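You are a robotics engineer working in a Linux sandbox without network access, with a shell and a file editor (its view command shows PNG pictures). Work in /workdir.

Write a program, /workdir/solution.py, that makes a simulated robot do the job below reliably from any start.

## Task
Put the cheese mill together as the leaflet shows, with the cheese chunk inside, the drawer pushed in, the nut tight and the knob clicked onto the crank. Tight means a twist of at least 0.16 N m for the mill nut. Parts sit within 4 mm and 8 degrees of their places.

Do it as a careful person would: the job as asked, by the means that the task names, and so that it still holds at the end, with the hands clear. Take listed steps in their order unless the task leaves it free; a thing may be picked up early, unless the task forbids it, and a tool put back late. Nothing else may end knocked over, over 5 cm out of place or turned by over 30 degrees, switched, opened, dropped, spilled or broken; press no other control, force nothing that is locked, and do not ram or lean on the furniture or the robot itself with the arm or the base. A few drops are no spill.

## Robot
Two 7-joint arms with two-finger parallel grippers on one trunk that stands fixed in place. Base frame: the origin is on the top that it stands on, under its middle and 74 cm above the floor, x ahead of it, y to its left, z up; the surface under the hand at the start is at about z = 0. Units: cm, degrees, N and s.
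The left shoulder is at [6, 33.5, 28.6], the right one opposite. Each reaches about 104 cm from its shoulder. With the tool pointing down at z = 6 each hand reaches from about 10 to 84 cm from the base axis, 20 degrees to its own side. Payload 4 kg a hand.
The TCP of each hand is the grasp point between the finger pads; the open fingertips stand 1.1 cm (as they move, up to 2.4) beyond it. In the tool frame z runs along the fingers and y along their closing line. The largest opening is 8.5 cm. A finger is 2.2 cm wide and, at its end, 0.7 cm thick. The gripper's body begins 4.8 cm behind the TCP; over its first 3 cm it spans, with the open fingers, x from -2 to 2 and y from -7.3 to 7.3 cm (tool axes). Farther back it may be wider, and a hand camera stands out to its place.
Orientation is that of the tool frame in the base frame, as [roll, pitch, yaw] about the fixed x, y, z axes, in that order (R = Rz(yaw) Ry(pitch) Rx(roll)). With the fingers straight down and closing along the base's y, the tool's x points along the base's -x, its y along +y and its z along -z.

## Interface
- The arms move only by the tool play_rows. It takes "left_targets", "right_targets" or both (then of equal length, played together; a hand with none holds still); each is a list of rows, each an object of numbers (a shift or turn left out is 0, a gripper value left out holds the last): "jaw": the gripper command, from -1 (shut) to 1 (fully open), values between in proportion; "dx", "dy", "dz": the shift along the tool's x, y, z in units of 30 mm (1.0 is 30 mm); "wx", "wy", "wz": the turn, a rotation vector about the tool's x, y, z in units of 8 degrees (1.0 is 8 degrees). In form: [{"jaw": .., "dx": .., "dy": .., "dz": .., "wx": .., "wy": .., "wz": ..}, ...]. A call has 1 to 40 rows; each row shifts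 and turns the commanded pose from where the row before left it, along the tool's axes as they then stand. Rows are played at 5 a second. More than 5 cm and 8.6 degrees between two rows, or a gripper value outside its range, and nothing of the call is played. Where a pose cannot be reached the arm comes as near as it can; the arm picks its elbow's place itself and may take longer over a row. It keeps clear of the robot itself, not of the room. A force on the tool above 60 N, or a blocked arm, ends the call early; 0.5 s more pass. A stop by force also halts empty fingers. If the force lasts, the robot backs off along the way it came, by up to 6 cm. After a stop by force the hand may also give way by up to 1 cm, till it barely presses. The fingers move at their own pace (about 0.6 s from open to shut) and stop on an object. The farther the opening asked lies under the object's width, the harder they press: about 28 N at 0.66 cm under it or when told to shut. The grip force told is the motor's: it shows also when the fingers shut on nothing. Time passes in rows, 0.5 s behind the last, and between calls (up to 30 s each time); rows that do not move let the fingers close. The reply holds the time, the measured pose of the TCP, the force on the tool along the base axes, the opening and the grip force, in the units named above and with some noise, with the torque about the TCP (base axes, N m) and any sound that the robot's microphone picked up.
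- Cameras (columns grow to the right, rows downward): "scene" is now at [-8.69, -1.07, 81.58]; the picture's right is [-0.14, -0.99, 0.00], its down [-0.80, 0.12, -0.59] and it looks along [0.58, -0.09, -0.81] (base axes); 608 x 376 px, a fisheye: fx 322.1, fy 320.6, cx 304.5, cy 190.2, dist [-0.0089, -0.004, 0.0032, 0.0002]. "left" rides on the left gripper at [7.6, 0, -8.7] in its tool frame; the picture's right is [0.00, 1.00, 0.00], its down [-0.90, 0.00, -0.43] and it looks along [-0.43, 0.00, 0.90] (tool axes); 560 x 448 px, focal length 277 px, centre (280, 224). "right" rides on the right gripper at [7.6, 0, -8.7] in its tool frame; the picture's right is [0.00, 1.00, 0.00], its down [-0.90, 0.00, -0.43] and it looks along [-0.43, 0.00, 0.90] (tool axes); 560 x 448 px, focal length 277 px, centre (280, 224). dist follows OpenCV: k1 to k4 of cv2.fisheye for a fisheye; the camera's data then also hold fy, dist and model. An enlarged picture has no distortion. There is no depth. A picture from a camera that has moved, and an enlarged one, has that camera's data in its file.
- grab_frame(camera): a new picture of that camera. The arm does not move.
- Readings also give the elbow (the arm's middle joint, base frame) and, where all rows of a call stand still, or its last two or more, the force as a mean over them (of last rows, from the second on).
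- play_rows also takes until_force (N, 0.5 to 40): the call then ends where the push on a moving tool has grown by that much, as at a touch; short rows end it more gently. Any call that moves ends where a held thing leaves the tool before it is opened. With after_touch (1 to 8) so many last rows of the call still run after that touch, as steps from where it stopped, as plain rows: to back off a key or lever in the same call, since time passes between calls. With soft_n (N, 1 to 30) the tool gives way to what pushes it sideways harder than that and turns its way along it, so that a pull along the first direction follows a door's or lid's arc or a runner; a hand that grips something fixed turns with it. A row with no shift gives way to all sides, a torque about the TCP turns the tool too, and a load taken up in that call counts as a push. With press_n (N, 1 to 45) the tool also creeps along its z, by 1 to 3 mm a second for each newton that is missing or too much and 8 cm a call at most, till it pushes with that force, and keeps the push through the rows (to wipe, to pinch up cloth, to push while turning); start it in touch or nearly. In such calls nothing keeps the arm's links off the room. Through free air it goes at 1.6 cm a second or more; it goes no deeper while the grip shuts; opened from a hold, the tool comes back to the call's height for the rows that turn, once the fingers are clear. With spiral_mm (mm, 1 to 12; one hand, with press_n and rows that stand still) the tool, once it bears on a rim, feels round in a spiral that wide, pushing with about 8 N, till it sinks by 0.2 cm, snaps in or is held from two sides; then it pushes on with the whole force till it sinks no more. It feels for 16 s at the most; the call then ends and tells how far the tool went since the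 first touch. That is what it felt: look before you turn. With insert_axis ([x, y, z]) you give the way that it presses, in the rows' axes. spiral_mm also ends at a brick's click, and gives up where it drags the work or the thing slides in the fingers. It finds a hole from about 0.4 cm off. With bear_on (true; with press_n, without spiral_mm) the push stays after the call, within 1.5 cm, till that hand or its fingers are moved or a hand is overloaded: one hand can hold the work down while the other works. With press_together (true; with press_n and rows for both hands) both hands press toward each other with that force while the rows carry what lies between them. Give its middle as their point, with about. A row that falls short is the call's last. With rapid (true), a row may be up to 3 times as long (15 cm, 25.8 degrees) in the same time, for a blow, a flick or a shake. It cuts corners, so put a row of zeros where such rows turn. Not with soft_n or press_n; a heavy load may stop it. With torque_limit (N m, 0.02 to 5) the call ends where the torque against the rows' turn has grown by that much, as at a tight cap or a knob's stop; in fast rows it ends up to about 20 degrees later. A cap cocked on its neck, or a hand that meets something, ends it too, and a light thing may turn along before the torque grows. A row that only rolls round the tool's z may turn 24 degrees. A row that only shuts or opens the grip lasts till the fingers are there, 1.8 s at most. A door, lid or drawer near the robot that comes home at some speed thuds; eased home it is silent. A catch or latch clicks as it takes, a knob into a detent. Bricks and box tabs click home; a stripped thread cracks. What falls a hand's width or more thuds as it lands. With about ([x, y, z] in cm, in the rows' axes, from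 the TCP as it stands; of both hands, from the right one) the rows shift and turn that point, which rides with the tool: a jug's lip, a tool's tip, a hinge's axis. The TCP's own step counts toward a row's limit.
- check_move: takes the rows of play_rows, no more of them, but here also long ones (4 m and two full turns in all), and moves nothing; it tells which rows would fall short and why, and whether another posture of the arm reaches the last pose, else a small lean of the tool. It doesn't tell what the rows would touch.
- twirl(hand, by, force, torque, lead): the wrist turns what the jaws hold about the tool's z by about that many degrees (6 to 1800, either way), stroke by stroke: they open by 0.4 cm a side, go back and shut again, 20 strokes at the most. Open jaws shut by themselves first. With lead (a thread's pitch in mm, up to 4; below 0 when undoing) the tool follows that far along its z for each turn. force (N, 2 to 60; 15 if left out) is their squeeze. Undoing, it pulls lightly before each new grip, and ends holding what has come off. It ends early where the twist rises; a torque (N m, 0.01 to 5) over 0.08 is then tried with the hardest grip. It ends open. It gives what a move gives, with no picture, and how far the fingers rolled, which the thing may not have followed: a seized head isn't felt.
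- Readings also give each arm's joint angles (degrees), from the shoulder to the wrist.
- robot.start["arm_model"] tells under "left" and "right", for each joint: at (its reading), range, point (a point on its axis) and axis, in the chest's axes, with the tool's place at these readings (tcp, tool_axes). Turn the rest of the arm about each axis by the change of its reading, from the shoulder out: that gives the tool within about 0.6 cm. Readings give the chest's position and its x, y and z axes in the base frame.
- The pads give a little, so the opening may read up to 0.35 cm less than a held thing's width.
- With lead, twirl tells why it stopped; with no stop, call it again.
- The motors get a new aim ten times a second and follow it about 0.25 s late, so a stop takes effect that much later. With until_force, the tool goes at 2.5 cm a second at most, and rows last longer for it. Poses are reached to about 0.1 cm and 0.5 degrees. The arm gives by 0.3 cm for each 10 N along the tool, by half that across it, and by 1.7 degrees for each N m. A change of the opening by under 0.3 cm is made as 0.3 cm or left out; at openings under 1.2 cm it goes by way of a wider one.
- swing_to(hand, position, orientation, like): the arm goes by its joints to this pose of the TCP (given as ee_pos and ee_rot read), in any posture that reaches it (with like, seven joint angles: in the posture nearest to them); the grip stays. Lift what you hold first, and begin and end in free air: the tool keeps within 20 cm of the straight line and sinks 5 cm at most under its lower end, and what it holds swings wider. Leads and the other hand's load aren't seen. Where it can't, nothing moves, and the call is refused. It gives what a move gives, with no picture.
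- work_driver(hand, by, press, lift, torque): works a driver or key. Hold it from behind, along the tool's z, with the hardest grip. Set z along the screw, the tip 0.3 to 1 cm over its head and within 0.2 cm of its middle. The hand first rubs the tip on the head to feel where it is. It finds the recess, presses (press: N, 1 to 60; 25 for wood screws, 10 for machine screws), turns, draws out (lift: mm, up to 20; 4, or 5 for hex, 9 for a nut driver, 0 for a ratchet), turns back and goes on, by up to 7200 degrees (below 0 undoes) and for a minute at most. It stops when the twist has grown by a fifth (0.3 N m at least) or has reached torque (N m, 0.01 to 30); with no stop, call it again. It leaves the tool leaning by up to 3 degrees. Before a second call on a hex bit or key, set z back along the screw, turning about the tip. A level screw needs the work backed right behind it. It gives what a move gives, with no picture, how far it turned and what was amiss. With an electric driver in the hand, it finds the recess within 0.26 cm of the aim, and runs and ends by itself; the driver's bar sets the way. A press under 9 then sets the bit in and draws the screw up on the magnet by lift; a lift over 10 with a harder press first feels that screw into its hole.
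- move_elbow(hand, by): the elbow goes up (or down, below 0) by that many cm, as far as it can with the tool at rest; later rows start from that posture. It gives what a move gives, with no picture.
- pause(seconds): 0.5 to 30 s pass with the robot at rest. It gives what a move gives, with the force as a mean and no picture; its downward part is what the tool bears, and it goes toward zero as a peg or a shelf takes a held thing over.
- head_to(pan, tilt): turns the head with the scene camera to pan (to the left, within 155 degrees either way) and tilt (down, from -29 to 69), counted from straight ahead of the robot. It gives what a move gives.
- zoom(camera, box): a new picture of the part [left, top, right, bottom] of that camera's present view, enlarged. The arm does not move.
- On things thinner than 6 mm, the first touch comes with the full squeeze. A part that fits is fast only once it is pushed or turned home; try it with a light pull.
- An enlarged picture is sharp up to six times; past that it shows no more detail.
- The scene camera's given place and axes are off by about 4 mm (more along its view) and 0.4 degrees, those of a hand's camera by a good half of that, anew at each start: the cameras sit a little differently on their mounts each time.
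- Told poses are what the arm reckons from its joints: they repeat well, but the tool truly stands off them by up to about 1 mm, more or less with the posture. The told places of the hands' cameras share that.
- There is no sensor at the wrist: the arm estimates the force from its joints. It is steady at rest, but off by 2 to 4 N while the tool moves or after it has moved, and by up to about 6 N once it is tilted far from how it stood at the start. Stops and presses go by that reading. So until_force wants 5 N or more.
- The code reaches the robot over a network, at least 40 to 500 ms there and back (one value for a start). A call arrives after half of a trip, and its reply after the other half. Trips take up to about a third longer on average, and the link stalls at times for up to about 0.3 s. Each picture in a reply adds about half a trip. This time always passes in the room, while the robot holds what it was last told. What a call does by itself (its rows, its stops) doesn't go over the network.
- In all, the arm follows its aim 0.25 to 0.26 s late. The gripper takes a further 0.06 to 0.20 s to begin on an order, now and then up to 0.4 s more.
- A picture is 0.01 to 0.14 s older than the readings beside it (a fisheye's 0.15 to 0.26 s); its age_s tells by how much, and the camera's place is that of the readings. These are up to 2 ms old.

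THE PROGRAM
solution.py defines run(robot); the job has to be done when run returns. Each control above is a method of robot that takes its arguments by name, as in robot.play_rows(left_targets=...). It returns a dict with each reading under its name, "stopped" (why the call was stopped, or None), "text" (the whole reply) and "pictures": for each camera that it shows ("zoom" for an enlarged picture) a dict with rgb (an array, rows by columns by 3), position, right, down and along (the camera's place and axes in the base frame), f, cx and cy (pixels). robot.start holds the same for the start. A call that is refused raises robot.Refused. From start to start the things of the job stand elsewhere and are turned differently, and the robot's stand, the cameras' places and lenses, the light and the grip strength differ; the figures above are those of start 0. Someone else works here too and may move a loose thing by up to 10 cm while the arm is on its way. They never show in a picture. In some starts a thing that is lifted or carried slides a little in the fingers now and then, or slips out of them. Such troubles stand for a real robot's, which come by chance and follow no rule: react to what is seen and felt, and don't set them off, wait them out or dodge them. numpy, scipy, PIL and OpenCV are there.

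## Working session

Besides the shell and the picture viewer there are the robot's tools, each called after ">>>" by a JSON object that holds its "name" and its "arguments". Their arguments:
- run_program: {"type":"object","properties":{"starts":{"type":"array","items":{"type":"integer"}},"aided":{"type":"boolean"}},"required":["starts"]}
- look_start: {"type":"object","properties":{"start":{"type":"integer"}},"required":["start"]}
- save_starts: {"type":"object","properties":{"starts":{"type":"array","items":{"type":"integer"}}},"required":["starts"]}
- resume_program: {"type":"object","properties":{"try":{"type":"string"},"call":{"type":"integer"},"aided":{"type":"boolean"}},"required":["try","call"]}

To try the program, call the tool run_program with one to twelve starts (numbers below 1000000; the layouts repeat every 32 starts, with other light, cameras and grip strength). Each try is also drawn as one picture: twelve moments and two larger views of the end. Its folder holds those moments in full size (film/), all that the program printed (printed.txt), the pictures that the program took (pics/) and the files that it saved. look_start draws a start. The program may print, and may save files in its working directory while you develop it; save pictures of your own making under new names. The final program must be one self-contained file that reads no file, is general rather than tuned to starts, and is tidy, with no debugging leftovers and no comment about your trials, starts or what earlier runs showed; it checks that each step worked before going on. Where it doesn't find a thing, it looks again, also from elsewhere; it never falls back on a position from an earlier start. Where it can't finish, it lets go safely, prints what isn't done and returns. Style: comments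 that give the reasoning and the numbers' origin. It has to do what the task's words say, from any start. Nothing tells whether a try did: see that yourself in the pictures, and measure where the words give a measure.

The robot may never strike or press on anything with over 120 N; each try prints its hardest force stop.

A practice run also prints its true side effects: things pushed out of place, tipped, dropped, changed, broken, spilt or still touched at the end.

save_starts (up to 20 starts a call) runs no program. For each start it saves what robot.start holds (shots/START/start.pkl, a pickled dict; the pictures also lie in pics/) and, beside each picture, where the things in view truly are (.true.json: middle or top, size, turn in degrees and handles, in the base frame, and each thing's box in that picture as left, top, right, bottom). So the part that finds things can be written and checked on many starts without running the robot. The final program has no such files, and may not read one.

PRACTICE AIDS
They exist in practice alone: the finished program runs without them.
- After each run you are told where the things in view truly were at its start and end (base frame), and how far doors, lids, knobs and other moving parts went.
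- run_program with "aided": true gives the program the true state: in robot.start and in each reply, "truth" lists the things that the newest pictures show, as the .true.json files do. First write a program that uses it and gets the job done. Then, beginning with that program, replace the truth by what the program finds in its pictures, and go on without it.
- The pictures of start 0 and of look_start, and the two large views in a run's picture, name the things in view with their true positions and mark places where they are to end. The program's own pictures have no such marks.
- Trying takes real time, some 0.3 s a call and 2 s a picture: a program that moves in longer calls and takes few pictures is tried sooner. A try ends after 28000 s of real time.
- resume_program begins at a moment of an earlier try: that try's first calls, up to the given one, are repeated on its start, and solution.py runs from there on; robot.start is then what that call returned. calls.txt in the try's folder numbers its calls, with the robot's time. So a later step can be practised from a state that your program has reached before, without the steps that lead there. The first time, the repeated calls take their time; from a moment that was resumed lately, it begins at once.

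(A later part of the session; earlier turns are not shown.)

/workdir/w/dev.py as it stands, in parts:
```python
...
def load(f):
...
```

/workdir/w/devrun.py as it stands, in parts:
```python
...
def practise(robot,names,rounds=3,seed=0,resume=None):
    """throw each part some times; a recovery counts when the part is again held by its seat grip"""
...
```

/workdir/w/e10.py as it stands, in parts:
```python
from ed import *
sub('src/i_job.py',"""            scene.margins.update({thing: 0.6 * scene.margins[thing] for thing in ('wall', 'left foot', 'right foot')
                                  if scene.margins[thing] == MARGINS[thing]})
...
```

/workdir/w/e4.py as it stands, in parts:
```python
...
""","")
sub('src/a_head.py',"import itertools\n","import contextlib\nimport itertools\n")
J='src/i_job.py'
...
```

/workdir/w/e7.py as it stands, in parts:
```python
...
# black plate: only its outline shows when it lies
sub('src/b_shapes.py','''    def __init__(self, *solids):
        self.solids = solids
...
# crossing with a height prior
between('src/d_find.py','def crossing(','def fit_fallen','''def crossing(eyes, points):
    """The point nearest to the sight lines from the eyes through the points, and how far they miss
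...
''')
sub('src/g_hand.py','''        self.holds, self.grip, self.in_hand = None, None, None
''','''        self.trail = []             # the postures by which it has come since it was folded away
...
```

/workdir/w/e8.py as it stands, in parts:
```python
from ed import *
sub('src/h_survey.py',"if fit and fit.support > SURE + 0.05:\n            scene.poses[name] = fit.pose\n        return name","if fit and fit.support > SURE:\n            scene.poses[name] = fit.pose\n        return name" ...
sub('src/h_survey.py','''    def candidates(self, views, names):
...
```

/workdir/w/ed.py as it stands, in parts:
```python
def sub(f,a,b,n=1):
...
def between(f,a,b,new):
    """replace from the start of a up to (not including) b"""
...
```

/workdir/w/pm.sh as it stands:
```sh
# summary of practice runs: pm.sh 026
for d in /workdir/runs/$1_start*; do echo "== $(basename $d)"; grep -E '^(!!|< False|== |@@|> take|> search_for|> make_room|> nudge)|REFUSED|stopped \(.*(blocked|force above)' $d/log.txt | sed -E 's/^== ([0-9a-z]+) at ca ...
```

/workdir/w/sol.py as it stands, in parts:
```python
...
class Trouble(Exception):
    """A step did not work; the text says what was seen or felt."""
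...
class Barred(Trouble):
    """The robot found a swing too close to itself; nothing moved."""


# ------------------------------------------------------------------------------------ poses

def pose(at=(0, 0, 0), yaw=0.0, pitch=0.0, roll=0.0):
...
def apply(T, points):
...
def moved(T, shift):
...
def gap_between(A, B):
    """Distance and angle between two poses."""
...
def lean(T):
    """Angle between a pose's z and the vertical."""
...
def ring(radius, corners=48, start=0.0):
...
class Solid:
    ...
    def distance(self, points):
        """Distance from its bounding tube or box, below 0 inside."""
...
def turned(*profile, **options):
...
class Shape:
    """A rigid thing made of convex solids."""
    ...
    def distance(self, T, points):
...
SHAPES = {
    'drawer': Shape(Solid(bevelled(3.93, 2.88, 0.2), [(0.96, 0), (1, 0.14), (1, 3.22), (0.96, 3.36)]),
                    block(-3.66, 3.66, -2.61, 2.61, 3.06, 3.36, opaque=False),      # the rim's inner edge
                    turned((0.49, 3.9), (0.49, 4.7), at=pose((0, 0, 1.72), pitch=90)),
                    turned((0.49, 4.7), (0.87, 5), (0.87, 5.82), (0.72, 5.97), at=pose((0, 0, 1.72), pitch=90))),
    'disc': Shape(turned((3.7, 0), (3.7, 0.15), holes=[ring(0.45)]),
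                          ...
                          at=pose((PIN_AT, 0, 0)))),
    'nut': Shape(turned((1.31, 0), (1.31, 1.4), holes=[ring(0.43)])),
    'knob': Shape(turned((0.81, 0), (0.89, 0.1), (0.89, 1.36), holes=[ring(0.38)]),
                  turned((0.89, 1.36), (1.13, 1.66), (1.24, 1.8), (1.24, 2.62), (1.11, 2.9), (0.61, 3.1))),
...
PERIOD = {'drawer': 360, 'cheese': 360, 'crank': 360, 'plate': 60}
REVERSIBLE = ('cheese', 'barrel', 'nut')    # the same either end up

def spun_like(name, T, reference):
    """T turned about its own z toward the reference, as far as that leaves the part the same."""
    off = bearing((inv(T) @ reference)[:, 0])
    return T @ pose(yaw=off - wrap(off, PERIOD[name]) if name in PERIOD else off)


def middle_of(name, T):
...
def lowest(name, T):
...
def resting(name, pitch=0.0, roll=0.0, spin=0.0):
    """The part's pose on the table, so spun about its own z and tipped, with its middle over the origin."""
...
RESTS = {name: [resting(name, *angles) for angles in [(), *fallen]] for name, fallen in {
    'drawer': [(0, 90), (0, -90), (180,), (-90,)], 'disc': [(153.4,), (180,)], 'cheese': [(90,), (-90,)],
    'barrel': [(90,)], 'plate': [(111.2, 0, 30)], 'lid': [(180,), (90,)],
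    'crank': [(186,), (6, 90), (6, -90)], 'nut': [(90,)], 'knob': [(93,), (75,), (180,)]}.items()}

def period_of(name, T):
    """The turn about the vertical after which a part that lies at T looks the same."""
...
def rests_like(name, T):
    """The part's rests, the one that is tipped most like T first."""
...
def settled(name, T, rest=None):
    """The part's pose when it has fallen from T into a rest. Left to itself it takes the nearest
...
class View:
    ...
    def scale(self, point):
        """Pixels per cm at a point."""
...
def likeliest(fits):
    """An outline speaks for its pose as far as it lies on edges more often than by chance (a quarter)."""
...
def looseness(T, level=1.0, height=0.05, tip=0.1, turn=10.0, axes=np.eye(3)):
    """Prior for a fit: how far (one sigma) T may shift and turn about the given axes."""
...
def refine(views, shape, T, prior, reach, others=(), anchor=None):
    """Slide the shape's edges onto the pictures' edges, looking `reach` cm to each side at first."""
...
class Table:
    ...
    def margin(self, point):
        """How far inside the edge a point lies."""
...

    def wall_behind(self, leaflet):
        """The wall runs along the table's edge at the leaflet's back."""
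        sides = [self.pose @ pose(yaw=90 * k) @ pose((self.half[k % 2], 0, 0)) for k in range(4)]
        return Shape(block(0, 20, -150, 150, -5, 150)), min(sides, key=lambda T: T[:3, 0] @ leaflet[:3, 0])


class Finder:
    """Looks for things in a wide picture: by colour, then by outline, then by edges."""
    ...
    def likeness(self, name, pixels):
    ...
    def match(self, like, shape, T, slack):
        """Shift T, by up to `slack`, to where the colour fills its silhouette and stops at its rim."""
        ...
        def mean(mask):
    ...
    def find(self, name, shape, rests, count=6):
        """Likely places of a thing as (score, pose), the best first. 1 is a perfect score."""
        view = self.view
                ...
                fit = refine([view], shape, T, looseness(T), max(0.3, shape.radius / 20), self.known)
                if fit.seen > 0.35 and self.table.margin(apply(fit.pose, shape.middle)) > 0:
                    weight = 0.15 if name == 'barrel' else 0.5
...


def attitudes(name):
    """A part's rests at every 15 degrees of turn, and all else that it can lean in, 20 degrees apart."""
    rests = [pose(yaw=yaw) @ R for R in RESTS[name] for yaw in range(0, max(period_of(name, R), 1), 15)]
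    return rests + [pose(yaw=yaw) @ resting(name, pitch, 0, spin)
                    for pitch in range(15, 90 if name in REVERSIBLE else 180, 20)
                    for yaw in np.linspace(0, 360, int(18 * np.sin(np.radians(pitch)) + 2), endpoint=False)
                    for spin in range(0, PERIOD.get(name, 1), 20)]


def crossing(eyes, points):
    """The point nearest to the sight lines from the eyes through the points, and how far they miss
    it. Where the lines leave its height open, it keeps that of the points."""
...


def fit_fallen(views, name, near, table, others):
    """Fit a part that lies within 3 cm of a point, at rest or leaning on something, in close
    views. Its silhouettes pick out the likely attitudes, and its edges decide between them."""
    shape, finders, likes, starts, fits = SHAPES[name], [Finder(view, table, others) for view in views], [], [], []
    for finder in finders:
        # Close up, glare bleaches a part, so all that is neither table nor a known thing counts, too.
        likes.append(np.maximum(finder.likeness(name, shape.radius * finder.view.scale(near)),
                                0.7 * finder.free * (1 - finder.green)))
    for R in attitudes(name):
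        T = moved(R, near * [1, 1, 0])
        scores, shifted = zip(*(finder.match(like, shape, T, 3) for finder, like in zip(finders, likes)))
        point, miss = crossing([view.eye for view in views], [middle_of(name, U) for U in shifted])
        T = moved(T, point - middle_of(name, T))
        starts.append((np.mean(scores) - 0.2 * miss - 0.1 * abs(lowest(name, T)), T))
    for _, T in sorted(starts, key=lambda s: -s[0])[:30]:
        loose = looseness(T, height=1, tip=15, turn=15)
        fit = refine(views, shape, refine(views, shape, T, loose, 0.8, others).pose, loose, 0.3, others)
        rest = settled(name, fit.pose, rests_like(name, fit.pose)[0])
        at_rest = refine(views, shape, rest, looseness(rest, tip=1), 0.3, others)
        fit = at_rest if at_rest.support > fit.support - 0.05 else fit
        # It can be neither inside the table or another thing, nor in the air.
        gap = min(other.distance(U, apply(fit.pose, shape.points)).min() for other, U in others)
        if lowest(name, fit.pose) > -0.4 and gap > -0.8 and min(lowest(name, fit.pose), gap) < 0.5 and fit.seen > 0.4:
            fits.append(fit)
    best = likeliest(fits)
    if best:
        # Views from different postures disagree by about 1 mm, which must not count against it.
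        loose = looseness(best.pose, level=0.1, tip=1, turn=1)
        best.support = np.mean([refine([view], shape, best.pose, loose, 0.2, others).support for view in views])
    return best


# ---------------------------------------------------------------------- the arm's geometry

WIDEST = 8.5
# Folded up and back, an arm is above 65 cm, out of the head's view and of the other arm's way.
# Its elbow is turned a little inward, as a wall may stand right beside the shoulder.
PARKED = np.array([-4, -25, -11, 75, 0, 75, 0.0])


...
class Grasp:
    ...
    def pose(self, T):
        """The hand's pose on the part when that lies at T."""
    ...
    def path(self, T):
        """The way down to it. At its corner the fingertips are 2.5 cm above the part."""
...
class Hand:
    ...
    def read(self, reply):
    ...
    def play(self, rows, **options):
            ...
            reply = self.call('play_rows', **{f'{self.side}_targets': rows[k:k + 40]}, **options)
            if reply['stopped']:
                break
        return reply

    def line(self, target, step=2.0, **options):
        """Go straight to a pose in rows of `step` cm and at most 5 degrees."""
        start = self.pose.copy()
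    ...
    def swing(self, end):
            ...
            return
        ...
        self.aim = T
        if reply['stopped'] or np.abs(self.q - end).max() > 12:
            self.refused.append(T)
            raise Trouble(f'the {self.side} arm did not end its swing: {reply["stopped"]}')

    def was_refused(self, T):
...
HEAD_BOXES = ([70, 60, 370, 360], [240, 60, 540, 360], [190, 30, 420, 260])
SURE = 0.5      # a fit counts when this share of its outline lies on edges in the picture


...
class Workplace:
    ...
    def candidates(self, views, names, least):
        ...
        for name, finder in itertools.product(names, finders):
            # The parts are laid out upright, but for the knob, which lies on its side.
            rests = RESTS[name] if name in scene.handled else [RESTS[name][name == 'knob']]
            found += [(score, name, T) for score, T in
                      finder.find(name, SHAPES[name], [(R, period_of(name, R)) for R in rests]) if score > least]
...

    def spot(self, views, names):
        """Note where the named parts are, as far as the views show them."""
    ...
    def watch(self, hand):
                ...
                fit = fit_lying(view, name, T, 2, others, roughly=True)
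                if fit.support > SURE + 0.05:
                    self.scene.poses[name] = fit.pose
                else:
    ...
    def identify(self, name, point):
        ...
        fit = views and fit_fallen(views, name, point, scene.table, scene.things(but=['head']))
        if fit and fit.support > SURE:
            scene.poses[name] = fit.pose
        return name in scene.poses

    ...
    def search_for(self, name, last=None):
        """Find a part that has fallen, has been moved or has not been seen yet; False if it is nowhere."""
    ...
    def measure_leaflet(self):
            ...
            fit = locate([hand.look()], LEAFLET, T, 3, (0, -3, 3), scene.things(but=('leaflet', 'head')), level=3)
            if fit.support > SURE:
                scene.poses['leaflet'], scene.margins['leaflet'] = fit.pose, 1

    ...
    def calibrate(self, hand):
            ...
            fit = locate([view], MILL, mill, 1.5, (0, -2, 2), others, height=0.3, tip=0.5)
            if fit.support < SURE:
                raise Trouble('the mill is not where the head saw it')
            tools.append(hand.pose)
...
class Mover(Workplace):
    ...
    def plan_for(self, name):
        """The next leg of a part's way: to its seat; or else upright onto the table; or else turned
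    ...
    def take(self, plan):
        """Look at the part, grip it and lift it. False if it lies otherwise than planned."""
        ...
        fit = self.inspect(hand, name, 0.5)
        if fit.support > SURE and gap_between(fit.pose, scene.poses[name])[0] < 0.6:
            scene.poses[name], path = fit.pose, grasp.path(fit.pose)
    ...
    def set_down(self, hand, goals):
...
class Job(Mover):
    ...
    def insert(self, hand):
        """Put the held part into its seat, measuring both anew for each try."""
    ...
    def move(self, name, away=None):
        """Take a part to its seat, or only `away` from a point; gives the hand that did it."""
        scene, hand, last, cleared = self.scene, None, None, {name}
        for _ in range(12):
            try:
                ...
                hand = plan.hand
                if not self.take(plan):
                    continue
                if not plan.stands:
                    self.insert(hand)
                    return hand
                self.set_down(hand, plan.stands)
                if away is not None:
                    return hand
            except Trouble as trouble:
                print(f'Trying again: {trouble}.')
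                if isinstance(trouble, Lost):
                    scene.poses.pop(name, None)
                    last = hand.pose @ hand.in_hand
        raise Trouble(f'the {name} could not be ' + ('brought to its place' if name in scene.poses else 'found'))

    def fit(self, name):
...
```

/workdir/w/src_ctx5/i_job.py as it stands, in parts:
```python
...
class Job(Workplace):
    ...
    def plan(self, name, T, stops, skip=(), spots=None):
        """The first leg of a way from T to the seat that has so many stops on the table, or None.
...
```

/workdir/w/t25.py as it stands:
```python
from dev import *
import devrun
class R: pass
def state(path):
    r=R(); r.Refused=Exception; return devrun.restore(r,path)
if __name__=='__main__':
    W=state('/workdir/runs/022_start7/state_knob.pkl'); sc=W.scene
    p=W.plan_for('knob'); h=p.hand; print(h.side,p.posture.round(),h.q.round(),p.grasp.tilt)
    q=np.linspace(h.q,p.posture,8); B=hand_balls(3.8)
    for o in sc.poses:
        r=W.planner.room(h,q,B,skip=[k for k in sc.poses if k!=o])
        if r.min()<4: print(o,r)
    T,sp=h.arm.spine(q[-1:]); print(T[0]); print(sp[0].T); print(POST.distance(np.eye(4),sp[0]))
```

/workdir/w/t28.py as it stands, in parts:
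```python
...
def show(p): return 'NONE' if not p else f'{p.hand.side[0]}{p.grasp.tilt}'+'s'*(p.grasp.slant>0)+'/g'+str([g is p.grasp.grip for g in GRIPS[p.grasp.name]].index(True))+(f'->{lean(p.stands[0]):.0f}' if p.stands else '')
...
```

```bash
cd /workdir/w && cat > e11.py <<'EOF'
from ed import *
sub('src/b_shapes.py',"""    'nut': Shape(turned((1.31, 0), (1.31, 1.4), holes=[ring(0.43)])),
""","""    'nut': Shape(turned((0.82, 0), (0.9, 0.08), (0.9, 0.4), holes=[ring(0.5)]),
                 turned((1.32, 0.4), (1.36, 0.52), (1.36, 1.28), (1.32, 1.4), holes=[ring(0.43)])),
""")
sub('src/b_shapes.py',"REVERSIBLE = ('cheese', 'barrel', 'nut')    # the same either end up","REVERSIBLE = ('cheese', 'barrel')       # the same either end up")
sub('src/b_shapes.py',"'nut': [(90,)],","'nut': [(90,), (180,)],")
sub('src/b_shapes.py','''    """T turned about its own z toward the reference, as far as that leaves the part the same."""
''','''    """T turned toward the reference, as far as that leaves the part the same."""
    if name in REVERSIBLE and T[:3, 2] @ reference[:3, 2] < 0:
        T = T @ pose((0, 0, 2 * SHAPES[name].middle[2]), roll=180)
''')
# the table's edge, colour check, best start of each rest
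sub('src/d_find.py',"self.table.margin(apply(fit.pose, shape.middle)) > 0:","self.table.bears(apply(fit.pose, shape.middle)):")
sub('src/d_find.py','''    def wall_behind(''','''    def bears(self, point):
        """Whether a thing's middle is over the top, whose edge is only known to a centimetre."""
        return self.margin(point) > 1.5

    def wall_behind(''')
between('src/d_find.py','def attitudes(','def crossing(','''def attitudes(name):
    """Lists of poses: each of a part's rests at every 15 degrees of turn, and last all else that
    it can lean in, 20 degrees apart."""
    rests = [[pose(yaw=yaw) @ R for yaw in range(0, max(period_of(name, R), 1), 15)] for R in RESTS[name]]
    return rests + [[pose(yaw=yaw) @ resting(name, pitch, 0, spin)
                     for pitch in range(15, 90 if name in REVERSIBLE else 180, 20)
                     for yaw in np.linspace(0, 360, int(18 * np.sin(np.radians(pitch)) + 2), endpoint=False)
                     for spin in range(0, PERIOD.get(name, 1), 20)]]


''')
between('src/d_find.py','def fit_fallen(','# ------','''def fit_fallen(views, name, near, table, others):
    """Fit a part that lies within 3 cm of a point, at rest or leaning on something, in close
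    views; or None. Its silhouettes pick out the likely attitudes, and its edges decide between them."""
    shape, finders = SHAPES[name], [Finder(view, table, others) for view in views]
    # Close up, glare bleaches a part, so all that is neither table nor a known thing counts, too.
    likes = [np.maximum(finder.likeness(name, shape.radius * finder.view.scale(near)),
                        0.7 * finder.free * (1 - finder.green)) for finder in finders]

    def matched(T, slack):
        scores, shifted = zip(*(finder.match(like, shape, T, slack) for finder, like in zip(finders, likes)))
        point, miss = crossing([view.eye for view in views], [middle_of(name, U) for U in shifted])
        T = moved(T, point - middle_of(name, T))
        return np.mean(scores) - 0.2 * miss - 0.1 * abs(lowest(name, T)), T

    def is_possible(fit):
        """It has its colour, and it is neither inside the table or another thing, nor in the air."""
        low, gap = lowest(name, fit.pose), min(s.distance(U, apply(fit.pose, shape.points)).min() for s, U in others)
        return (low > -0.4 and gap > -0.8 and min(low, gap) < 0.5 and fit.seen > 0.4
                and table.bears(middle_of(name, fit.pose))
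                and (name == 'barrel' or matched(fit.pose, 0.1)[0] + 0.1 * abs(low) > 0.25))

    *rests, leaning = (sorted((matched(moved(R, near * [1, 1, 0]), 3) for R in group), key=lambda s: -s[0])
                       for group in attitudes(name))
    fits = []
    for _, T in leaning[:20] + [start for group in rests for start in group[:3]]:
        loose = looseness(T, height=1, tip=15, turn=15)
        fit = refine(views, shape, refine(views, shape, T, loose, 0.8, others).pose, loose, 0.3, others)
        rest = settled(name, fit.pose, rests_like(name, fit.pose)[0])
        at_rest = refine(views, shape, rest, looseness(rest, tip=1), 0.3, others)
        fits.append(at_rest if at_rest.support > fit.support - 0.05 else fit)
    best = likeliest(filter(is_possible, fits))
    if best:
        # Views from different postures disagree by about 1 mm, which must not count against it.
        loose = looseness(best.pose, level=0.1, tip=1, turn=1)
        best.support = np.mean([refine([view], shape, best.pose, loose, 0.2, others).support for view in views])
    return best


''')
sub('src/h_survey.py','''SURE = 0.5      # a fit counts when this share of its outline lies on edges in the picture
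''','''SURE = 0.5      # a fit counts when this share of its outline lies on edges: twice as much as by chance


def is_sure(name, fit):
    """Of the glass barrel's outline, a quarter is too faint to show."""
    return fit.support > SURE * (0.75 if name == 'barrel' else 1)


def bears_out(name, fit, T):
    """A fit that only finds a part where it is believed to be needs less."""
    return is_sure(name, fit) or (fit.support > 0.7 * SURE and gap_between(fit.pose, T)[0] < 0.3)
''')
sub('src/h_survey.py',"        if fit and fit.support > SURE:\n            scene.poses[name] = fit.pose\n        return name","        if fit and is_sure(name, fit):\n            scene.poses[name] = fit.pose\n        return name")
sub('src/h_survey.py',"                if fit.support > SURE + 0.05:\n","                if bears_out(name, fit, T):\n")
sub('src/h_survey.py','''            # The parts are laid out upright, but for the knob, which lies on its side.
            rests = RESTS[name] if name in scene.handled else [RESTS[name][name == 'knob']]
''','''            # The parts are laid out upright, but for the knob, which lies on its side; only a fall changes that.
            rests = (rests_like(name, scene.poses[name])[:1] if name in scene.poses else
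                     RESTS[name] if name in scene.handled else [RESTS[name][name == 'knob']])
''')
sub('src/i_job.py',"""        if fit.support < SURE:
            self.search_for(name)""","""        if not bears_out(name, fit, scene.poses[name]):
            self.search_for(name)""")
sub('src/i_job.py',"if fit.support > SURE and gap_between(fit.pose, scene.poses[name])[0] < 0.6:","if bears_out(name, fit, scene.poses[name]) and gap_between(fit.pose, scene.poses[name])[0] < 0.6:")
sub('src/i_job.py',"""        if fit.support > SURE:
            hand.in_hand""","""        if bears_out(name, fit, T):
            hand.in_hand""")
sub('src/i_job.py',"""        scene, hand, last, cleared = self.scene, None, None, {name}
        for _ in range(12):""","""        scene, hand, last, cleared, misses = self.scene, None, None, {name}, 0
        for _ in range(16):""")
sub('src/i_job.py',"""                if not self.take(plan):
                    continue
                if not plan.stands:
                    self.insert(hand)
                    return hand
                self.set_down(hand, plan.stands)
                if away is not None:
                    return hand
""","""                if not self.take(plan):
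                    # After two misses it is in doubt how the part lies, or that it is the part at all.
                    misses += 1
                    if misses % 2 == 0:
                        self.search_for(name)
                    continue
                if not plan.stands:
                    self.insert(hand)
                    return hand
                self.set_down(hand, plan.stands)
                if away is not None:
                    return hand
                if lean(plan.stands[0]) > 20:
                    self.search_for(name)
""")
sub('src/g_hand.py',"""        if reply['stopped'] or np.abs(self.q - end).max() > 12:
            self.refused.append(T)
            raise Trouble(f'the {self.side} arm did not end its swing: {reply["stopped"]}')
""","""        if reply['stopped']:
            self.refused.append(T)
            raise Trouble(f'the {self.side} arm did not end its swing: {reply["stopped"]}')
        if np.abs(self.q - end).max() > 12:
            raise Barred(f'the {self.side} arm took another posture')
""")
sub('src/a_head.py','"""The robot found a swing too close to itself; nothing moved."""','"""The robot would not make a swing as asked."""')
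EOF
python3 e11.py && sh build.sh && cat > t51.py <<'EOF'
"""replay identNN.pkl: t51.py run:NN ..."""
from dev import *
import sol as S,re
fs=[]
for a in sys.argv[1:]:
    run,ks=a.split(':')
    for k in ks.split(','):
        views,name,near,table,others,tr=pickle.load(open(f'/workdir/runs/{run}/ident{int(k):02d}.pkl','rb'))
        for sh,_ in others+[b for v in views for b in v.blockers]: sh.black=getattr(sh,'black',False)
        t0=time.time(); f=fit_fallen(views,name,near,table,others)
        c=''
        if f:
            F=[Finder(v,table,others) for v in views]; sh=SHAPES[name]
            c=np.mean([x.match(np.maximum(x.likeness(name,sh.radius*x.view.scale(near)),.7*x.free*(1-x.green)),sh,f.pose,.1)[0] for x in F]).round(2)
        print(run[4:],k,name,f and f'sup {f.support:.2f} lean {lean(f.pose):.0f} col {c} {middle_of(name,f.pose).round(1)}',flush=True)
EOF
export OMP_NUM_THREADS=1; (python3 t51.py 029_start16:3,5,10,11,13,16,19,23,25,26,28,29,34 029_start9:4,8,9,10 > /tmp/a.txt 2>&1 &  python3 t51.py 029_start1:3,9,21,22,30,32,36,37 029_start13:2,4,10,16,18,43 > /tmp/b.txt 2>&1; python3 t42.py >> /tmp/b.txt 2>&1; wait); cat /tmp/a.txt /tmp/b.txt | tail -40
```

```text
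python3.13: can't open file '/workdir/w/t51.py': [Errno 2] No such file or directory
python3.13: can't open file '/workdir/w/t51.py': [Errno 2] No such file or directory
027_start2 4plate 376 sup 0.87 lean 10 low -0.08 at [38.17 10.49  3.71] 6.9
027_start18 3plate 376 sup 0.57 lean 111 low 0.01 at [76.69 -0.82  2.01] 6.3
027_start14 11lid 142 sup 0.92 lean 10 low -0.03 at [15.86 -8.79  1.83] 6.0
027_start2 6crank 2184 sup 0.67 lean 90 low -0.07 at [ 13.52 -17.91   1.06] 15.6
027_start6 3disc 142 sup 0.90 lean 34 low -0.20 at [29.91 20.9   2.51] 4.6
027_start6 7crank 2184 sup 0.02 lean 90 low -0.00 at [ 67.49 -24.88   1.1 ] 15.2Traceback (most recent call last):
  File "/workdir/w/e11.py", line 31, in <module>
    between('src/d_find.py','def fit_fallen(','# ------','''def fit_fallen(views, name, near, table, others):
    ~~~~~~~^^^^^^^^^^^^^^^^^^^^^^^^^^^^^^^^^^^^^^^^^^^^^^^^^^^^^^^^^^^^^^^^^^^^^^^^^^^^^^^^^^^^^^^^^^^^^^^^^^
        """Fit a part that lies within 3 cm of a point, at rest or leaning on something, in close
        ^^^^^^^^^^^^^^^^^^^^^^^^^^^^^^^^^^^^^^^^^^^^^^^^^^^^^^^^^^^^^^^^^^^^^^^^^^^^^^^^^^^^^^^^^
    ...<35 lines>...
    
    
    ''')
    ^^^^
  File "/workdir/w/ed.py", line 5, in between
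    f='/workdir/w/'+f; s=open(f).read(); i=s.index(a); j=s.index(b,i) if b else len(s); open(f,'w').write(s[:i]+new+s[j:])
                                                         ~~~~~~~^^^^^
ValueError: substring not found
```

```bash
cd /workdir/w && python3 - <<'EOF'
s=open('e11.py').read(); i=s.index("between('src/d_find.py','def fit_fallen('")
open('e11b.py','w').write('from ed import *\n'+s[i:].replace("'def fit_fallen(','# ------'","'def fit_fallen(',None"))
EOF
python3 e11b.py && sh build.sh; cat > t51.py <<'EOF'
"""replay identNN.pkl: t51.py run:NN ..."""
from dev import *
import sol as S,re
fs=[]
for a in sys.argv[1:]:
    run,ks=a.split(':')
    for k in ks.split(','):
        views,name,near,table,others,tr=pickle.load(open(f'/workdir/runs/{run}/ident{int(k):02d}.pkl','rb'))
        t0=time.time(); f=fit_fallen(views,name,near,table,others)
        c=''
        if f:
            F=[Finder(v,table,others) for v in views]; sh=SHAPES[name]
            c=np.mean([x.match(np.maximum(x.likeness(name,sh.radius*x.view.scale(near)),.7*x.free*(1-x.green)),sh,f.pose,.1)[0] for x in F]).round(2)
        print(run[4:],k,name,f and f'sup {f.support:.2f} lean {lean(f.pose):.0f} col {c} {middle_of(name,f.pose).round(1)}',flush=True)
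EOF
export OMP_NUM_THREADS=1; (python3 t51.py 029_start16:3,5,10,11,13,16,19,23,25,26,28,29,34 029_start9:4,8,9,10 > /tmp/a.txt 2>&1 &  python3 t51.py 029_start1:3,9,21,22,30,32,36,37 029_start13:2,4,10,16,18,43 > /tmp/b.txt 2>&1; python3 t42.py >> /tmp/b.txt 2>&1; wait); cat /tmp/a.txt /tmp/b.txt | tail -40
```

```text
start16 3 drawer sup 0.81 lean 90 col 0.95 [69.8 20.1  2.9]
start16 5 drawer sup 0.87 lean 1 col 0.95 [88.8 19.   1.7]
start16 10 nut sup 0.91 lean 0 col 0.98 [29.5 15.5  0.7]
start16 11 nut sup 0.94 lean 180 col 0.96 [40.8 12.4  0.6]
start16 13 nut None
start16 16 nut None
start16 19 nut sup 0.93 lean 180 col 0.97 [42.  10.1  0.7]
start16 23 nut None
start16 25 nut None
start16 26 nut sup 0.92 lean 180 col 0.97 [42.  10.1  0.7]
start16 28 knob sup 0.94 lean 0 col 0.93 [37.6 -6.3  1.5]
start16 29 knob None
start16 34 barrel sup 0.51 lean 90 col 0.92 [ 3.  19.4  3.5]
start9 4 cheese sup 0.91 lean 89 col 0.98 [80.5  5.2  0.9]
start9 8 nut sup 0.89 lean 180 col 0.97 [37.5  2.9  0.7]
start9 9 knob sup 0.93 lean 75 col 0.97 [42.3 32.1  1.2]
start9 10 knob sup 0.84 lean 94 col 0.94 [21.4 14.3  1.2]
start1 3 drawer sup 0.85 lean 10 col 0.95 [21.4 -2.1  2.3]
start1 9 nut sup 0.90 lean 180 col 0.96 [ 23.6 -22.6   0.6]
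start1 21 nut sup 0.31 lean 90 col 0.71 [15.6 -4.   1.4]
start1 22 nut sup 0.92 lean 180 col 0.97 [ 23.6 -22.6   0.6]
start1 30 nut sup 0.32 lean 13 col 0.55 [15.6 -3.8  0.5]
start1 32 nut sup 0.90 lean 180 col 0.96 [ 24.1 -20.6   0.7]
start1 36 barrel sup 0.47 lean 90 col 0.87 [39.1 28.1  3.5]
start1 37 barrel sup 0.18 lean 49 col 0.04 [13.2 -4.9  7.3]
start13 2 drawer sup 0.77 lean 90 col 0.91 [28.5 17.5  2.8]
start13 4 cheese sup 0.83 lean 91 col 0.98 [16.7 12.6  0.8]
start13 10 nut sup 0.90 lean 2 col 0.94 [ 44.2 -52.3   0.5]
start13 16 knob None
start13 18 knob None
start13 43 knob None
027_start2 4plate 3 sup 0.87 lean 10 low -0.08 at [38.17 10.49  3.71] 6.0
027_start18 3plate 3 sup 0.57 lean 111 low 0.01 at [76.69 -0.82  2.01] 5.7
027_start14 11lid 4 sup 0.92 lean 10 low -0.03 at [15.86 -8.79  1.83] 5.1
027_start2 6crank 5 sup 0.67 lean 90 low -0.07 at [ 13.52 -17.91   1.06] 15.7
027_start6 3disc 4 sup 0.90 lean 34 low -0.20 at [29.91 20.9   2.51] 4.2
027_start6 7crank 5 None 14.6
```

```bash
cd /workdir/w && python3 - <<'EOF'
from ed import *
sub('src/d_find.py',"""                and table.bears(middle_of(name, fit.pose))
                and (name == 'barrel' or matched(fit.pose, 0.1)[0] + 0.1 * abs(low) > 0.25))""","""                and table.bears(middle_of(name, fit.pose)) and matched(fit.pose, 0.1)[0] > 0.3)""")
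EOF
sh build.sh
sh all10.sh | grep -c NONE; cat /tmp/a.txt /tmp/b.txt | wc -l; tail -2 /tmp/b.txt; OMP_NUM_THREADS=1 python3 t28.py 1 nut 2>&1 | tail -3
cat > /workdir/solution.py <<'EOF'
import sys
sys.path.insert(0,'/workdir/w')
import devrun
def run(robot):
    devrun.practise(robot,['nut','plate','lid','disc','barrel'],3,seed=1)
EOF
```

```text
0
20
18: (plate l0*) dra:l20 dis:l45s che:l10* bar:l35 pla:r35 lid:r20 cra:r0 nut:l0 kno:r60* 8.9
19: dra:r20 dis:r45 che:r45s bar:l35 pla:r20 lid:l35 cra:l0 nut:r0 kno:l-45* 6.9
nut rest1: l45/g0->0(1s/24) r-35/g1->0(2s/24) l0/g0->90(9s/4)
nut rest2: l-45/g0->90(15s/7) r-35/g0->90(15s/7) l0/g0->180(19s/24)
```

>>> {"name": "run_program", "arguments": {"starts": [4,8,12,19], "aided": true}}

```text
start 4: the program ran to its end; ended at 1979 s after 1021 calls; force stops 0; side effects: mill barrel on the floor; mill barrel was dropped, not set down; mill lid was dropped, not set down; mill nut was dropped, not set down; picture: runs/030_start4/film.png
truly, at the start (base frame, cm): mill drawer middle [49.1, 19.5, 1.7], turned 78.0 degrees; grating disc middle [35.0, 26.9, 0.8], turned 98.0 degrees; cheese chunk middle [23.8, 1.2, 1.7], turned 97.0 degrees; mill barrel middle [40.2, 7.5, 3.5], turned 23.0 degrees; press plate middle [39.2, -27.7, 3.3], turned -122.0 degrees; mill lid middle [32.0, -50.0, 1.3], turned -142.0 degrees; mill crank middle [21.5, -38.3, 0.9], turned -140.0 degrees; crank knob middle [19.9, -11.6, 1.3], turned 164.0 degrees; mill nut middle [30.9, -24.0, 0.7], turned -168.0 degrees; leaflet middle [59.9, -8.2, 13.3], turned -92.0 degrees
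truly, at the end (base frame, cm): mill drawer middle [49.1, 19.5, 1.7], turned 78.0 degrees; grating disc middle [23.0, 21.5, 0.8], turned -36.0 degrees; cheese chunk middle [23.8, 1.2, 1.7], turned 97.0 degrees; press plate middle [39.8, -30.8, 3.3], turned 165.0 degrees; mill lid middle [32.9, -43.0, 1.3], turned -105.0 degrees; mill crank middle [21.5, -38.3, 0.9], turned -140.0 degrees; crank knob middle [5.6, 2.2, 1.3], turned -148.0 degrees; mill nut middle [27.6, -26.0, 0.7], turned 150.0 degrees
Trying again: the nut slipped out of the fingers.
Trying again: the plate slipped out of the fingers.

start 8: the program did not end by itself; ended at 888 s after 465 calls; force stops 0; side effects: mill nut was dropped, not set down; mill lid was dropped, not set down; picture: runs/030_start8/film.png
truly, at the start (base frame, cm): mill drawer middle [54.7, 19.3, 1.7], turned -160.0 degrees; grating disc middle [64.7, 16.7, 0.8], turned 88.0 degrees; cheese chunk middle [65.0, -14.6, 1.7], turned 166.0 degrees; mill barrel middle [76.5, -7.9, 3.5], turned -11.0 degrees; press plate middle [26.0, -14.9, 3.3], turned -147.0 degrees; mill lid middle [38.3, 14.2, 1.3], turned -33.0 degrees; mill crank middle [44.0, -5.7, 0.9], turned -173.0 degrees; crank knob middle [36.1, -13.0, 1.3], turned 5.0 degrees; mill nut middle [46.3, -14.5, 0.7], turned 137.0 degrees; leaflet middle [60.7, -30.7, 13.3], turned 177.0 degrees
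truly, at the end (base frame, cm): mill drawer middle [54.7, 19.3, 1.7], turned -160.0 degrees; grating disc middle [64.7, 16.7, 0.8], turned 88.0 degrees; cheese chunk middle [65.0, -14.6, 1.7], turned 166.0 degrees; mill barrel middle [76.5, -7.9, 3.5], turned -11.0 degrees; press plate middle [33.2, -22.3, 3.3], turned 75.0 degrees; mill lid middle [35.8, 10.3, 1.3], turned -45.0 degrees; mill crank middle [44.0, -5.7, 0.9], turned -173.0 degrees; crank knob middle [36.1, -13.0, 1.3], turned 5.0 degrees; mill nut middle [26.8, -2.9, 0.7], turned 75.0 degrees; leaflet middle [60.7, -30.7, 13.3], turned 177.0 degrees
Trying again: the plate slipped out of the fingers.

start 12: the program ran to its end; ended at 2303 s after 1120 calls; force stops 0; side effects: mill lid was dropped, not set down; mill barrel was dropped, not set down; mill nut was dropped, not set down; mill disc was dropped, not set down; picture: runs/030_start12/film.png
truly, at the start (base frame, cm): mill drawer middle [18.5, 33.8, 1.7], turned -53.0 degrees; grating disc middle [23.9, 9.5, 0.8], turned -68.0 degrees; cheese chunk middle [47.5, 20.1, 1.7], turned 55.0 degrees; mill barrel middle [30.4, 24.7, 3.5], turned 104.0 degrees; press plate middle [44.6, -10.2, 3.3], turned 68.0 degrees; mill lid middle [42.9, -21.1, 1.3], turned 88.0 degrees; mill crank middle [27.2, -18.6, 0.9], turned 13.0 degrees; crank knob middle [26.4, -26.4, 1.3], turned 19.0 degrees; mill nut middle [13.1, -8.6, 0.7], turned 115.0 degrees; leaflet middle [60.8, -8.4, 13.3], turned -91.0 degrees
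truly, at the end (base frame, cm): mill drawer middle [18.5, 33.8, 1.7], turned -53.0 degrees; grating disc middle [6.4, 14.5, 0.8], turned -52.0 degrees; cheese chunk middle [47.5, 20.1, 1.7], turned 55.0 degrees; mill barrel middle [15.8, 20.9, 3.7], turned 29.0 degrees; press plate middle [43.0, 8.7, 3.3], turned 105.0 degrees; mill lid middle [39.7, -25.9, 1.3], turned -105.0 degrees; mill crank middle [27.2, -18.6, 0.9], turned 13.0 degrees; crank knob middle [26.4, -26.4, 1.3], turned 19.0 degrees; mill nut middle [7.3, -13.3, 0.7], turned 68.0 degrees
Trying again: the nut slipped out of the fingers.
Trying again: the nut slipped out of the fingers.
Trying again: the nut slipped out of the fingers.
Trying again: there is no free way for the left arm.
Trying again: the disc slipped out of the fingers.

start 19: the program ran to its end; ended at 2091 s after 982 calls; force stops 0; side effects: mill lid was dropped, not set down; mill nut was dropped, not set down; mill disc was dropped, not set down; picture: runs/030_start19/film.png
truly, at the start (base frame, cm): mill drawer middle [64.6, 6.1, 1.7], turned 21.0 degrees; grating disc middle [76.3, -10.9, 0.8], turned 95.0 degrees; cheese chunk middle [91.8, 4.5, 1.7], turned -163.0 degrees; mill barrel middle [34.4, -8.6, 3.5], turned 41.0 degrees; press plate middle [27.9, 23.0, 3.3], turned -40.0 degrees; mill lid middle [18.8, 0.8, 1.3], turned 60.0 degrees; mill crank middle [38.1, 7.6, 0.9], turned 113.0 degrees; crank knob middle [39.4, 16.0, 1.3], turned 88.0 degrees; mill nut middle [51.3, -15.5, 0.7], turned -117.0 degrees; leaflet middle [44.0, -31.1, 13.3], turned 179.0 degrees
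truly, at the end (base frame, cm): mill drawer middle [64.6, 6.1, 1.7], turned 21.0 degrees; grating disc middle [83.0, -3.2, 0.8], turned 99.0 degrees; cheese chunk middle [91.8, 4.5, 1.7], turned -163.0 degrees; mill barrel middle [33.5, -13.6, 3.5], turned 50.0 degrees; press plate middle [30.7, 23.7, 3.3], turned -60.0 degrees; mill lid middle [29.2, 3.8, 1.3], turned 35.0 degrees; mill crank middle [38.1, 7.6, 0.9], turned 113.0 degrees; crank knob middle [39.4, 16.0, 1.3], turned 88.0 degrees; mill nut middle [18.5, -13.1, 0.7], turned -26.0 degrees
```

```bash
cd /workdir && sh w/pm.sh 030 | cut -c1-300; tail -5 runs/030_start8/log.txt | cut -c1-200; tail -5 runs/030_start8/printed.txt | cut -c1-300
```

```text
== 030_start12
lw2.66t0T ok 
1nut#45 S 180[8.1 -10.0 0.7] err 0.1 lw2.66t0F S lw2.66t0F S lw2.66t60F S lw2.66t-35F lw2.66t0T ok 
2nut#195 S 179[21.7 -13.4 0.7] err 0.1 lw2.66t0F S lw2.66t0F S lw2.66t0F S lw2.66t0F !! take : the nut slipped out of the fingers S lw2.66t60F #332 REFUSED S lw2.66t-35F !! take : the nut slipped out of the fingers S lw2.66t0F S lw2.66t0F S lw2.66t0F !! take : the nut slipped out of the fingers S lw
3plate#653 S 0[47.5 -1.7 3.2] err 0.1 lw1.5t10T ok 
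4plate#677 S 0[45.6 4.5 3.3] err 0.1 lw1.5t10T ok 
5plate#701 S 0[45.3 1.5 3.2] err 0.1 lw1.5t10T ok lw4.78t20T ok 
6lid#747 S 1[42.8 -20.2 1.3] err 0.1 lw4.78t20T ok 
7lid#771 S 179[44.3 -25.4 1.3] err 0.0 lw7.52t60F #797 REFUSED #798 REFUSED #800 REFUSED !! set_down : there is no free way for the left arm #801 REFUSED rw7.52t60F #828 REFUSED S lw4.78t20T ok 
8lid#864 S 0[38.9 -26.2 1.3] err 0.1 rw4.78t35T ok rw1.6t45T !! take : the disc slipped out of the fingers S rw1.6t45T ok 
9disc#933 S 0[20.2 7.2 0.8] err 0.1 rw1.6t45T ok 
10disc#958 S 0[23.0 10.2 0.8] err 0.0 rw1.6t45T ok 
11disc#984 S 0[27.8 9.5 0.8] err 0.0 rw1.6t45T ok rw7.4t45T ok 
12barrel#1033 S 0[26.4 24.6 3.4] err 0.1 rw7.4t45T ok 
13barrel#1062 S 0[29.8 17.5 3.3] err 0.2 rw7.4t45T ok 
14barrel#1091 S 0[24.9 16.7 3.4] err 0.1 rw7.4t45T ok !! set_down : the barrel slipped out of the fingers !! back_off : the barrel slipped out of the fingers end trouble the barrel slipped out of the fingers 
== 030_start19
lw2.66t0T ok 
1nut#44 S 180[42.6 -16.8 0.6] err 16.4 rw2.66t-45F S lw2.66t-35F lw2.66t0T ok 
2nut#130 S 0[26.4 -11.4 0.6] err 0.1 lw2.66t0T ok 
3nut#155 S 0[21.6 -4.6 0.6] err 0.1 lw2.66t0T ok rw1.5t20T no rw1.5t20T no S rw1.5t20T ok 
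4plate#236 S 0[32.8 28.1 3.2] err 0.1 rw1.5t20T ok 
5plate#260 S 0[22.7 25.0 3.2] err 0.2 rw1.5t20T ok 
6plate#284 S 0[18.7 23.1 3.2] err 0.1 rw1.5t20T ok rw4.78t35T ok 
7lid#331 S 1[22.0 -3.8 1.3] err 0.0 rw4.78t35T ok 
8lid#359 S 1[22.5 -2.8 1.3] err 0.1 rw4.78t35T ok 
9lid#389 S 1[27.6 -4.2 1.3] err 0.1 rw4.78t20T ok rw1.6t35T ok 
10disc#435 S 0[74.1 -11.0 0.8] err 0.1 rw1.6t35T ok 
11disc#459 S 1[76.5 -11.3 0.7] err 0.1 rw1.6t35T ok 
12disc#484 S 0[78.8 -10.5 0.9] err 0.1 rw1.6t45T ok rw7.4t45T ok 
13barrel#532 S no S no S lw7.4t35T ok 
14barrel#732 S no S no S no FAILED Trouble('the barrel could not be found') 
== 030_start4
lw2.66t0T ok 
1nut#46 S 0[22.2 -19.4 0.6] err 0.1 lw2.66t0T ok 
2nut#70 S 0[20.8 -6.1 0.7] err 0.1 lw2.66t0T ok 
3nut#94 S 0[21.9 -6.1 0.6] err 0.1 lw2.66t0T !! take : the nut slipped out of the fingers S lw2.66t10F S lw2.66t10F S lw2.66t60F S rw2.66t60F lw2.66t0T ok lw1.5t20T ok 
4plate#294 S 0[36.6 -24.4 3.2] err 0.1 lw1.5t35T ok 
5plate#318 S 110[42.6 -16.0 1.8] err 0.1 > make_room plate  S rw1.6t-45F !! take : the plate slipped out of the fingers S lw6.3t-10F S rw1.6t-35F rw1.5t35T ok 
6plate#442 S 0[39.2 -33.2 3.3] err 0.1 lw1.5t20T ok lw4.78t35T ok 
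7lid#490 S 1[29.9 -50.0 1.3] err 0.1 rw4.78t35T ok 
8lid#516 S 0[27.9 -47.7 1.3] err 0.1 rw4.78t35T ok 
9lid#543 S 1[28.0 -46.5 1.3] err 0.1 rw4.78t35T ok rw1.6t35T ok 
10disc#589 S 0[33.1 22.6 0.8] err 0.0 rw1.6t35T ok 
11disc#614 S 0[35.1 20.9 0.7] err 0.1 rw1.6t45T ok 
12disc#640 S 0[34.5 16.6 0.8] err 0.0 rw1.6t35T ok rw7.4t35T ok 
13barrel#687 S 0[28.9 7.1 3.4] err 0.1 rw7.4t45T ok 
14barrel#713 S 0[29.1 10.3 3.4] err 0.1 rw7.4t45T ok 
15barrel#738 S no S no S no #968 REFUSED #969 REFUSED no FAILED Trouble('the barrel could not be found') 
== 030_start8
rw2.66t0T ok 
1nut#45 S 180[35.5 -6.7 0.7] err 0.1 rw2.66t-45F S rw2.66t0T ok 
2nut#102 S 179[9.8 -17.1 0.7] err 0.1 lw2.66t-35F S lw2.66t-35F lw2.66t0T ok 
3nut#186 S 180[14.0 -9.7 0.7] err 19.8 lw2.66t0F S rw2.66t45F S rw2.66t45F rw2.66t0T ok lw1.5t10T ok 
4plate#317 S 0[24.9 -17.8 3.3] err 0.1 lw1.5t35T no lw1.5t35T no S lw1.5t20T !! take : the plate slipped out of the fingers S lw1.5t20T ok 
5plate#383 S 0[36.8 -21.3 3.3] err 0.1 lw1.5t20T ok 
6plate#411 S 0[43.5 -15.3 3.3] err 0.0 lw1.5t20T ok lw4.78t35T ok 
7lid#456 S 1[35.9 10.2 1.2] err 0.1 
#461 t883 l swing_to  [32.34 8.15 17.00] [-180.0 -0.3 -150.0] F[-2 -0 1] o8.51 q[42 18 -1 114 0 49 107] 
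#463 t884 l jaw1.00  [32.35 8.16 16.99] [180.0 -0.4 -150.0] F[-2 -0 1] o8.51 
#464 t888 l swing_to  [35.83 6.13 16.94] [180.0 0.0 -90.1] F[-1 -0 0] o8.51 q[50 22 11 107 -5 51 54] 
   ident13 lid sup 0.96 lean 1 low -0.09 [35.87 10.18 1.25] true [35.80 10.30 1.30]
@@ lies lean 1 at [35.9 10.2 1.2] err 0.1
Trying again: the plate slipped out of the fingers.
```

```bash
cd /workdir && ls -la runs/030_start8 | grep -v -E 'fit|ident|state' ; tail -2 runs/030_start8/calls.txt; free -m; cat /sys/fs/cgroup/memory.max /sys/fs/cgroup/memory.events 2>/dev/null; dmesg 2>/dev/null | tail -3; grep -h '^== ' runs/030_start8/log.txt | tail -2; grep -h '^== ' runs/030_start12/log.txt | tail -1; df -h /workdir | tail -1; cat > w/t52.py <<'EOF'
from t25 import *
import resource
def mem(): return resource.getrusage(resource.RUSAGE_SELF).ru_maxrss//1024
W=state('/workdir/runs/030_start8/state_7lid.pkl'); sc=W.scene; sc.poses['lid']=pose((35.87,10.18,-.05)); W.hands[0].q=np.array([50,22,11,107,-5,51,54.]); print(mem())
t0=time.time(); p=W.plan_for('lid'); print(p and p.grasp.tilt,mem(),time.time()-t0)
W=state('/workdir/runs/030_start12/state_2nut.pkl'); sc=W.scene; sc.poses['nut']=pose((21.7,-13.4,0))@RESTS['nut'][2]
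t0=time.time(); p=W.plan_for('nut'); print(p and (p.grasp.tilt,lean(p.stands[0])),mem(),time.time()-t0)
EOF
cd w; OMP_NUM_THREADS=1 python3 t52.py 2>&1 | tail -5
```

```text
total 146764
drwxr-xr-x  4 agent agent   12288 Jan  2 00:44 .
drwxr-xr-x 84 agent agent    4096 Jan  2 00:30 ..
-rw-r--r--  1 agent agent    9605 Jan  1  1970 calls.txt
drwxr-xr-x  2 agent agent    4096 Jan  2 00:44 film
-rw-r--r--  1 agent agent 1534732 Jan  1  1970 film.png
-rw-r--r--  1 agent agent   47533 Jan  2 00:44 log.txt
drwxr-xr-x  2 agent agent   12288 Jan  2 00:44 pics
-rw-r--r--  1 agent agent      52 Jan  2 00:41 printed.txt
-rw-r--r--  1 agent agent     147 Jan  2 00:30 solution.py
464 887.6 s swing_to
465 887.7 s zoom
               total        used        free      shared  buff/cache   available
Mem:            3984         362        3617          13         240        3622
Swap:              0           0           0
== 6plate at call 411 cpu 202
== 7lid at call 456 cpu 215
== 14barrel at call 1091 cpu 844
/dev/vda        252G  8.8G   73G  11% /
101
35 283 1.779484748840332
(-45, np.float64(89.99999999999999)) 283 10.72620940208435
```

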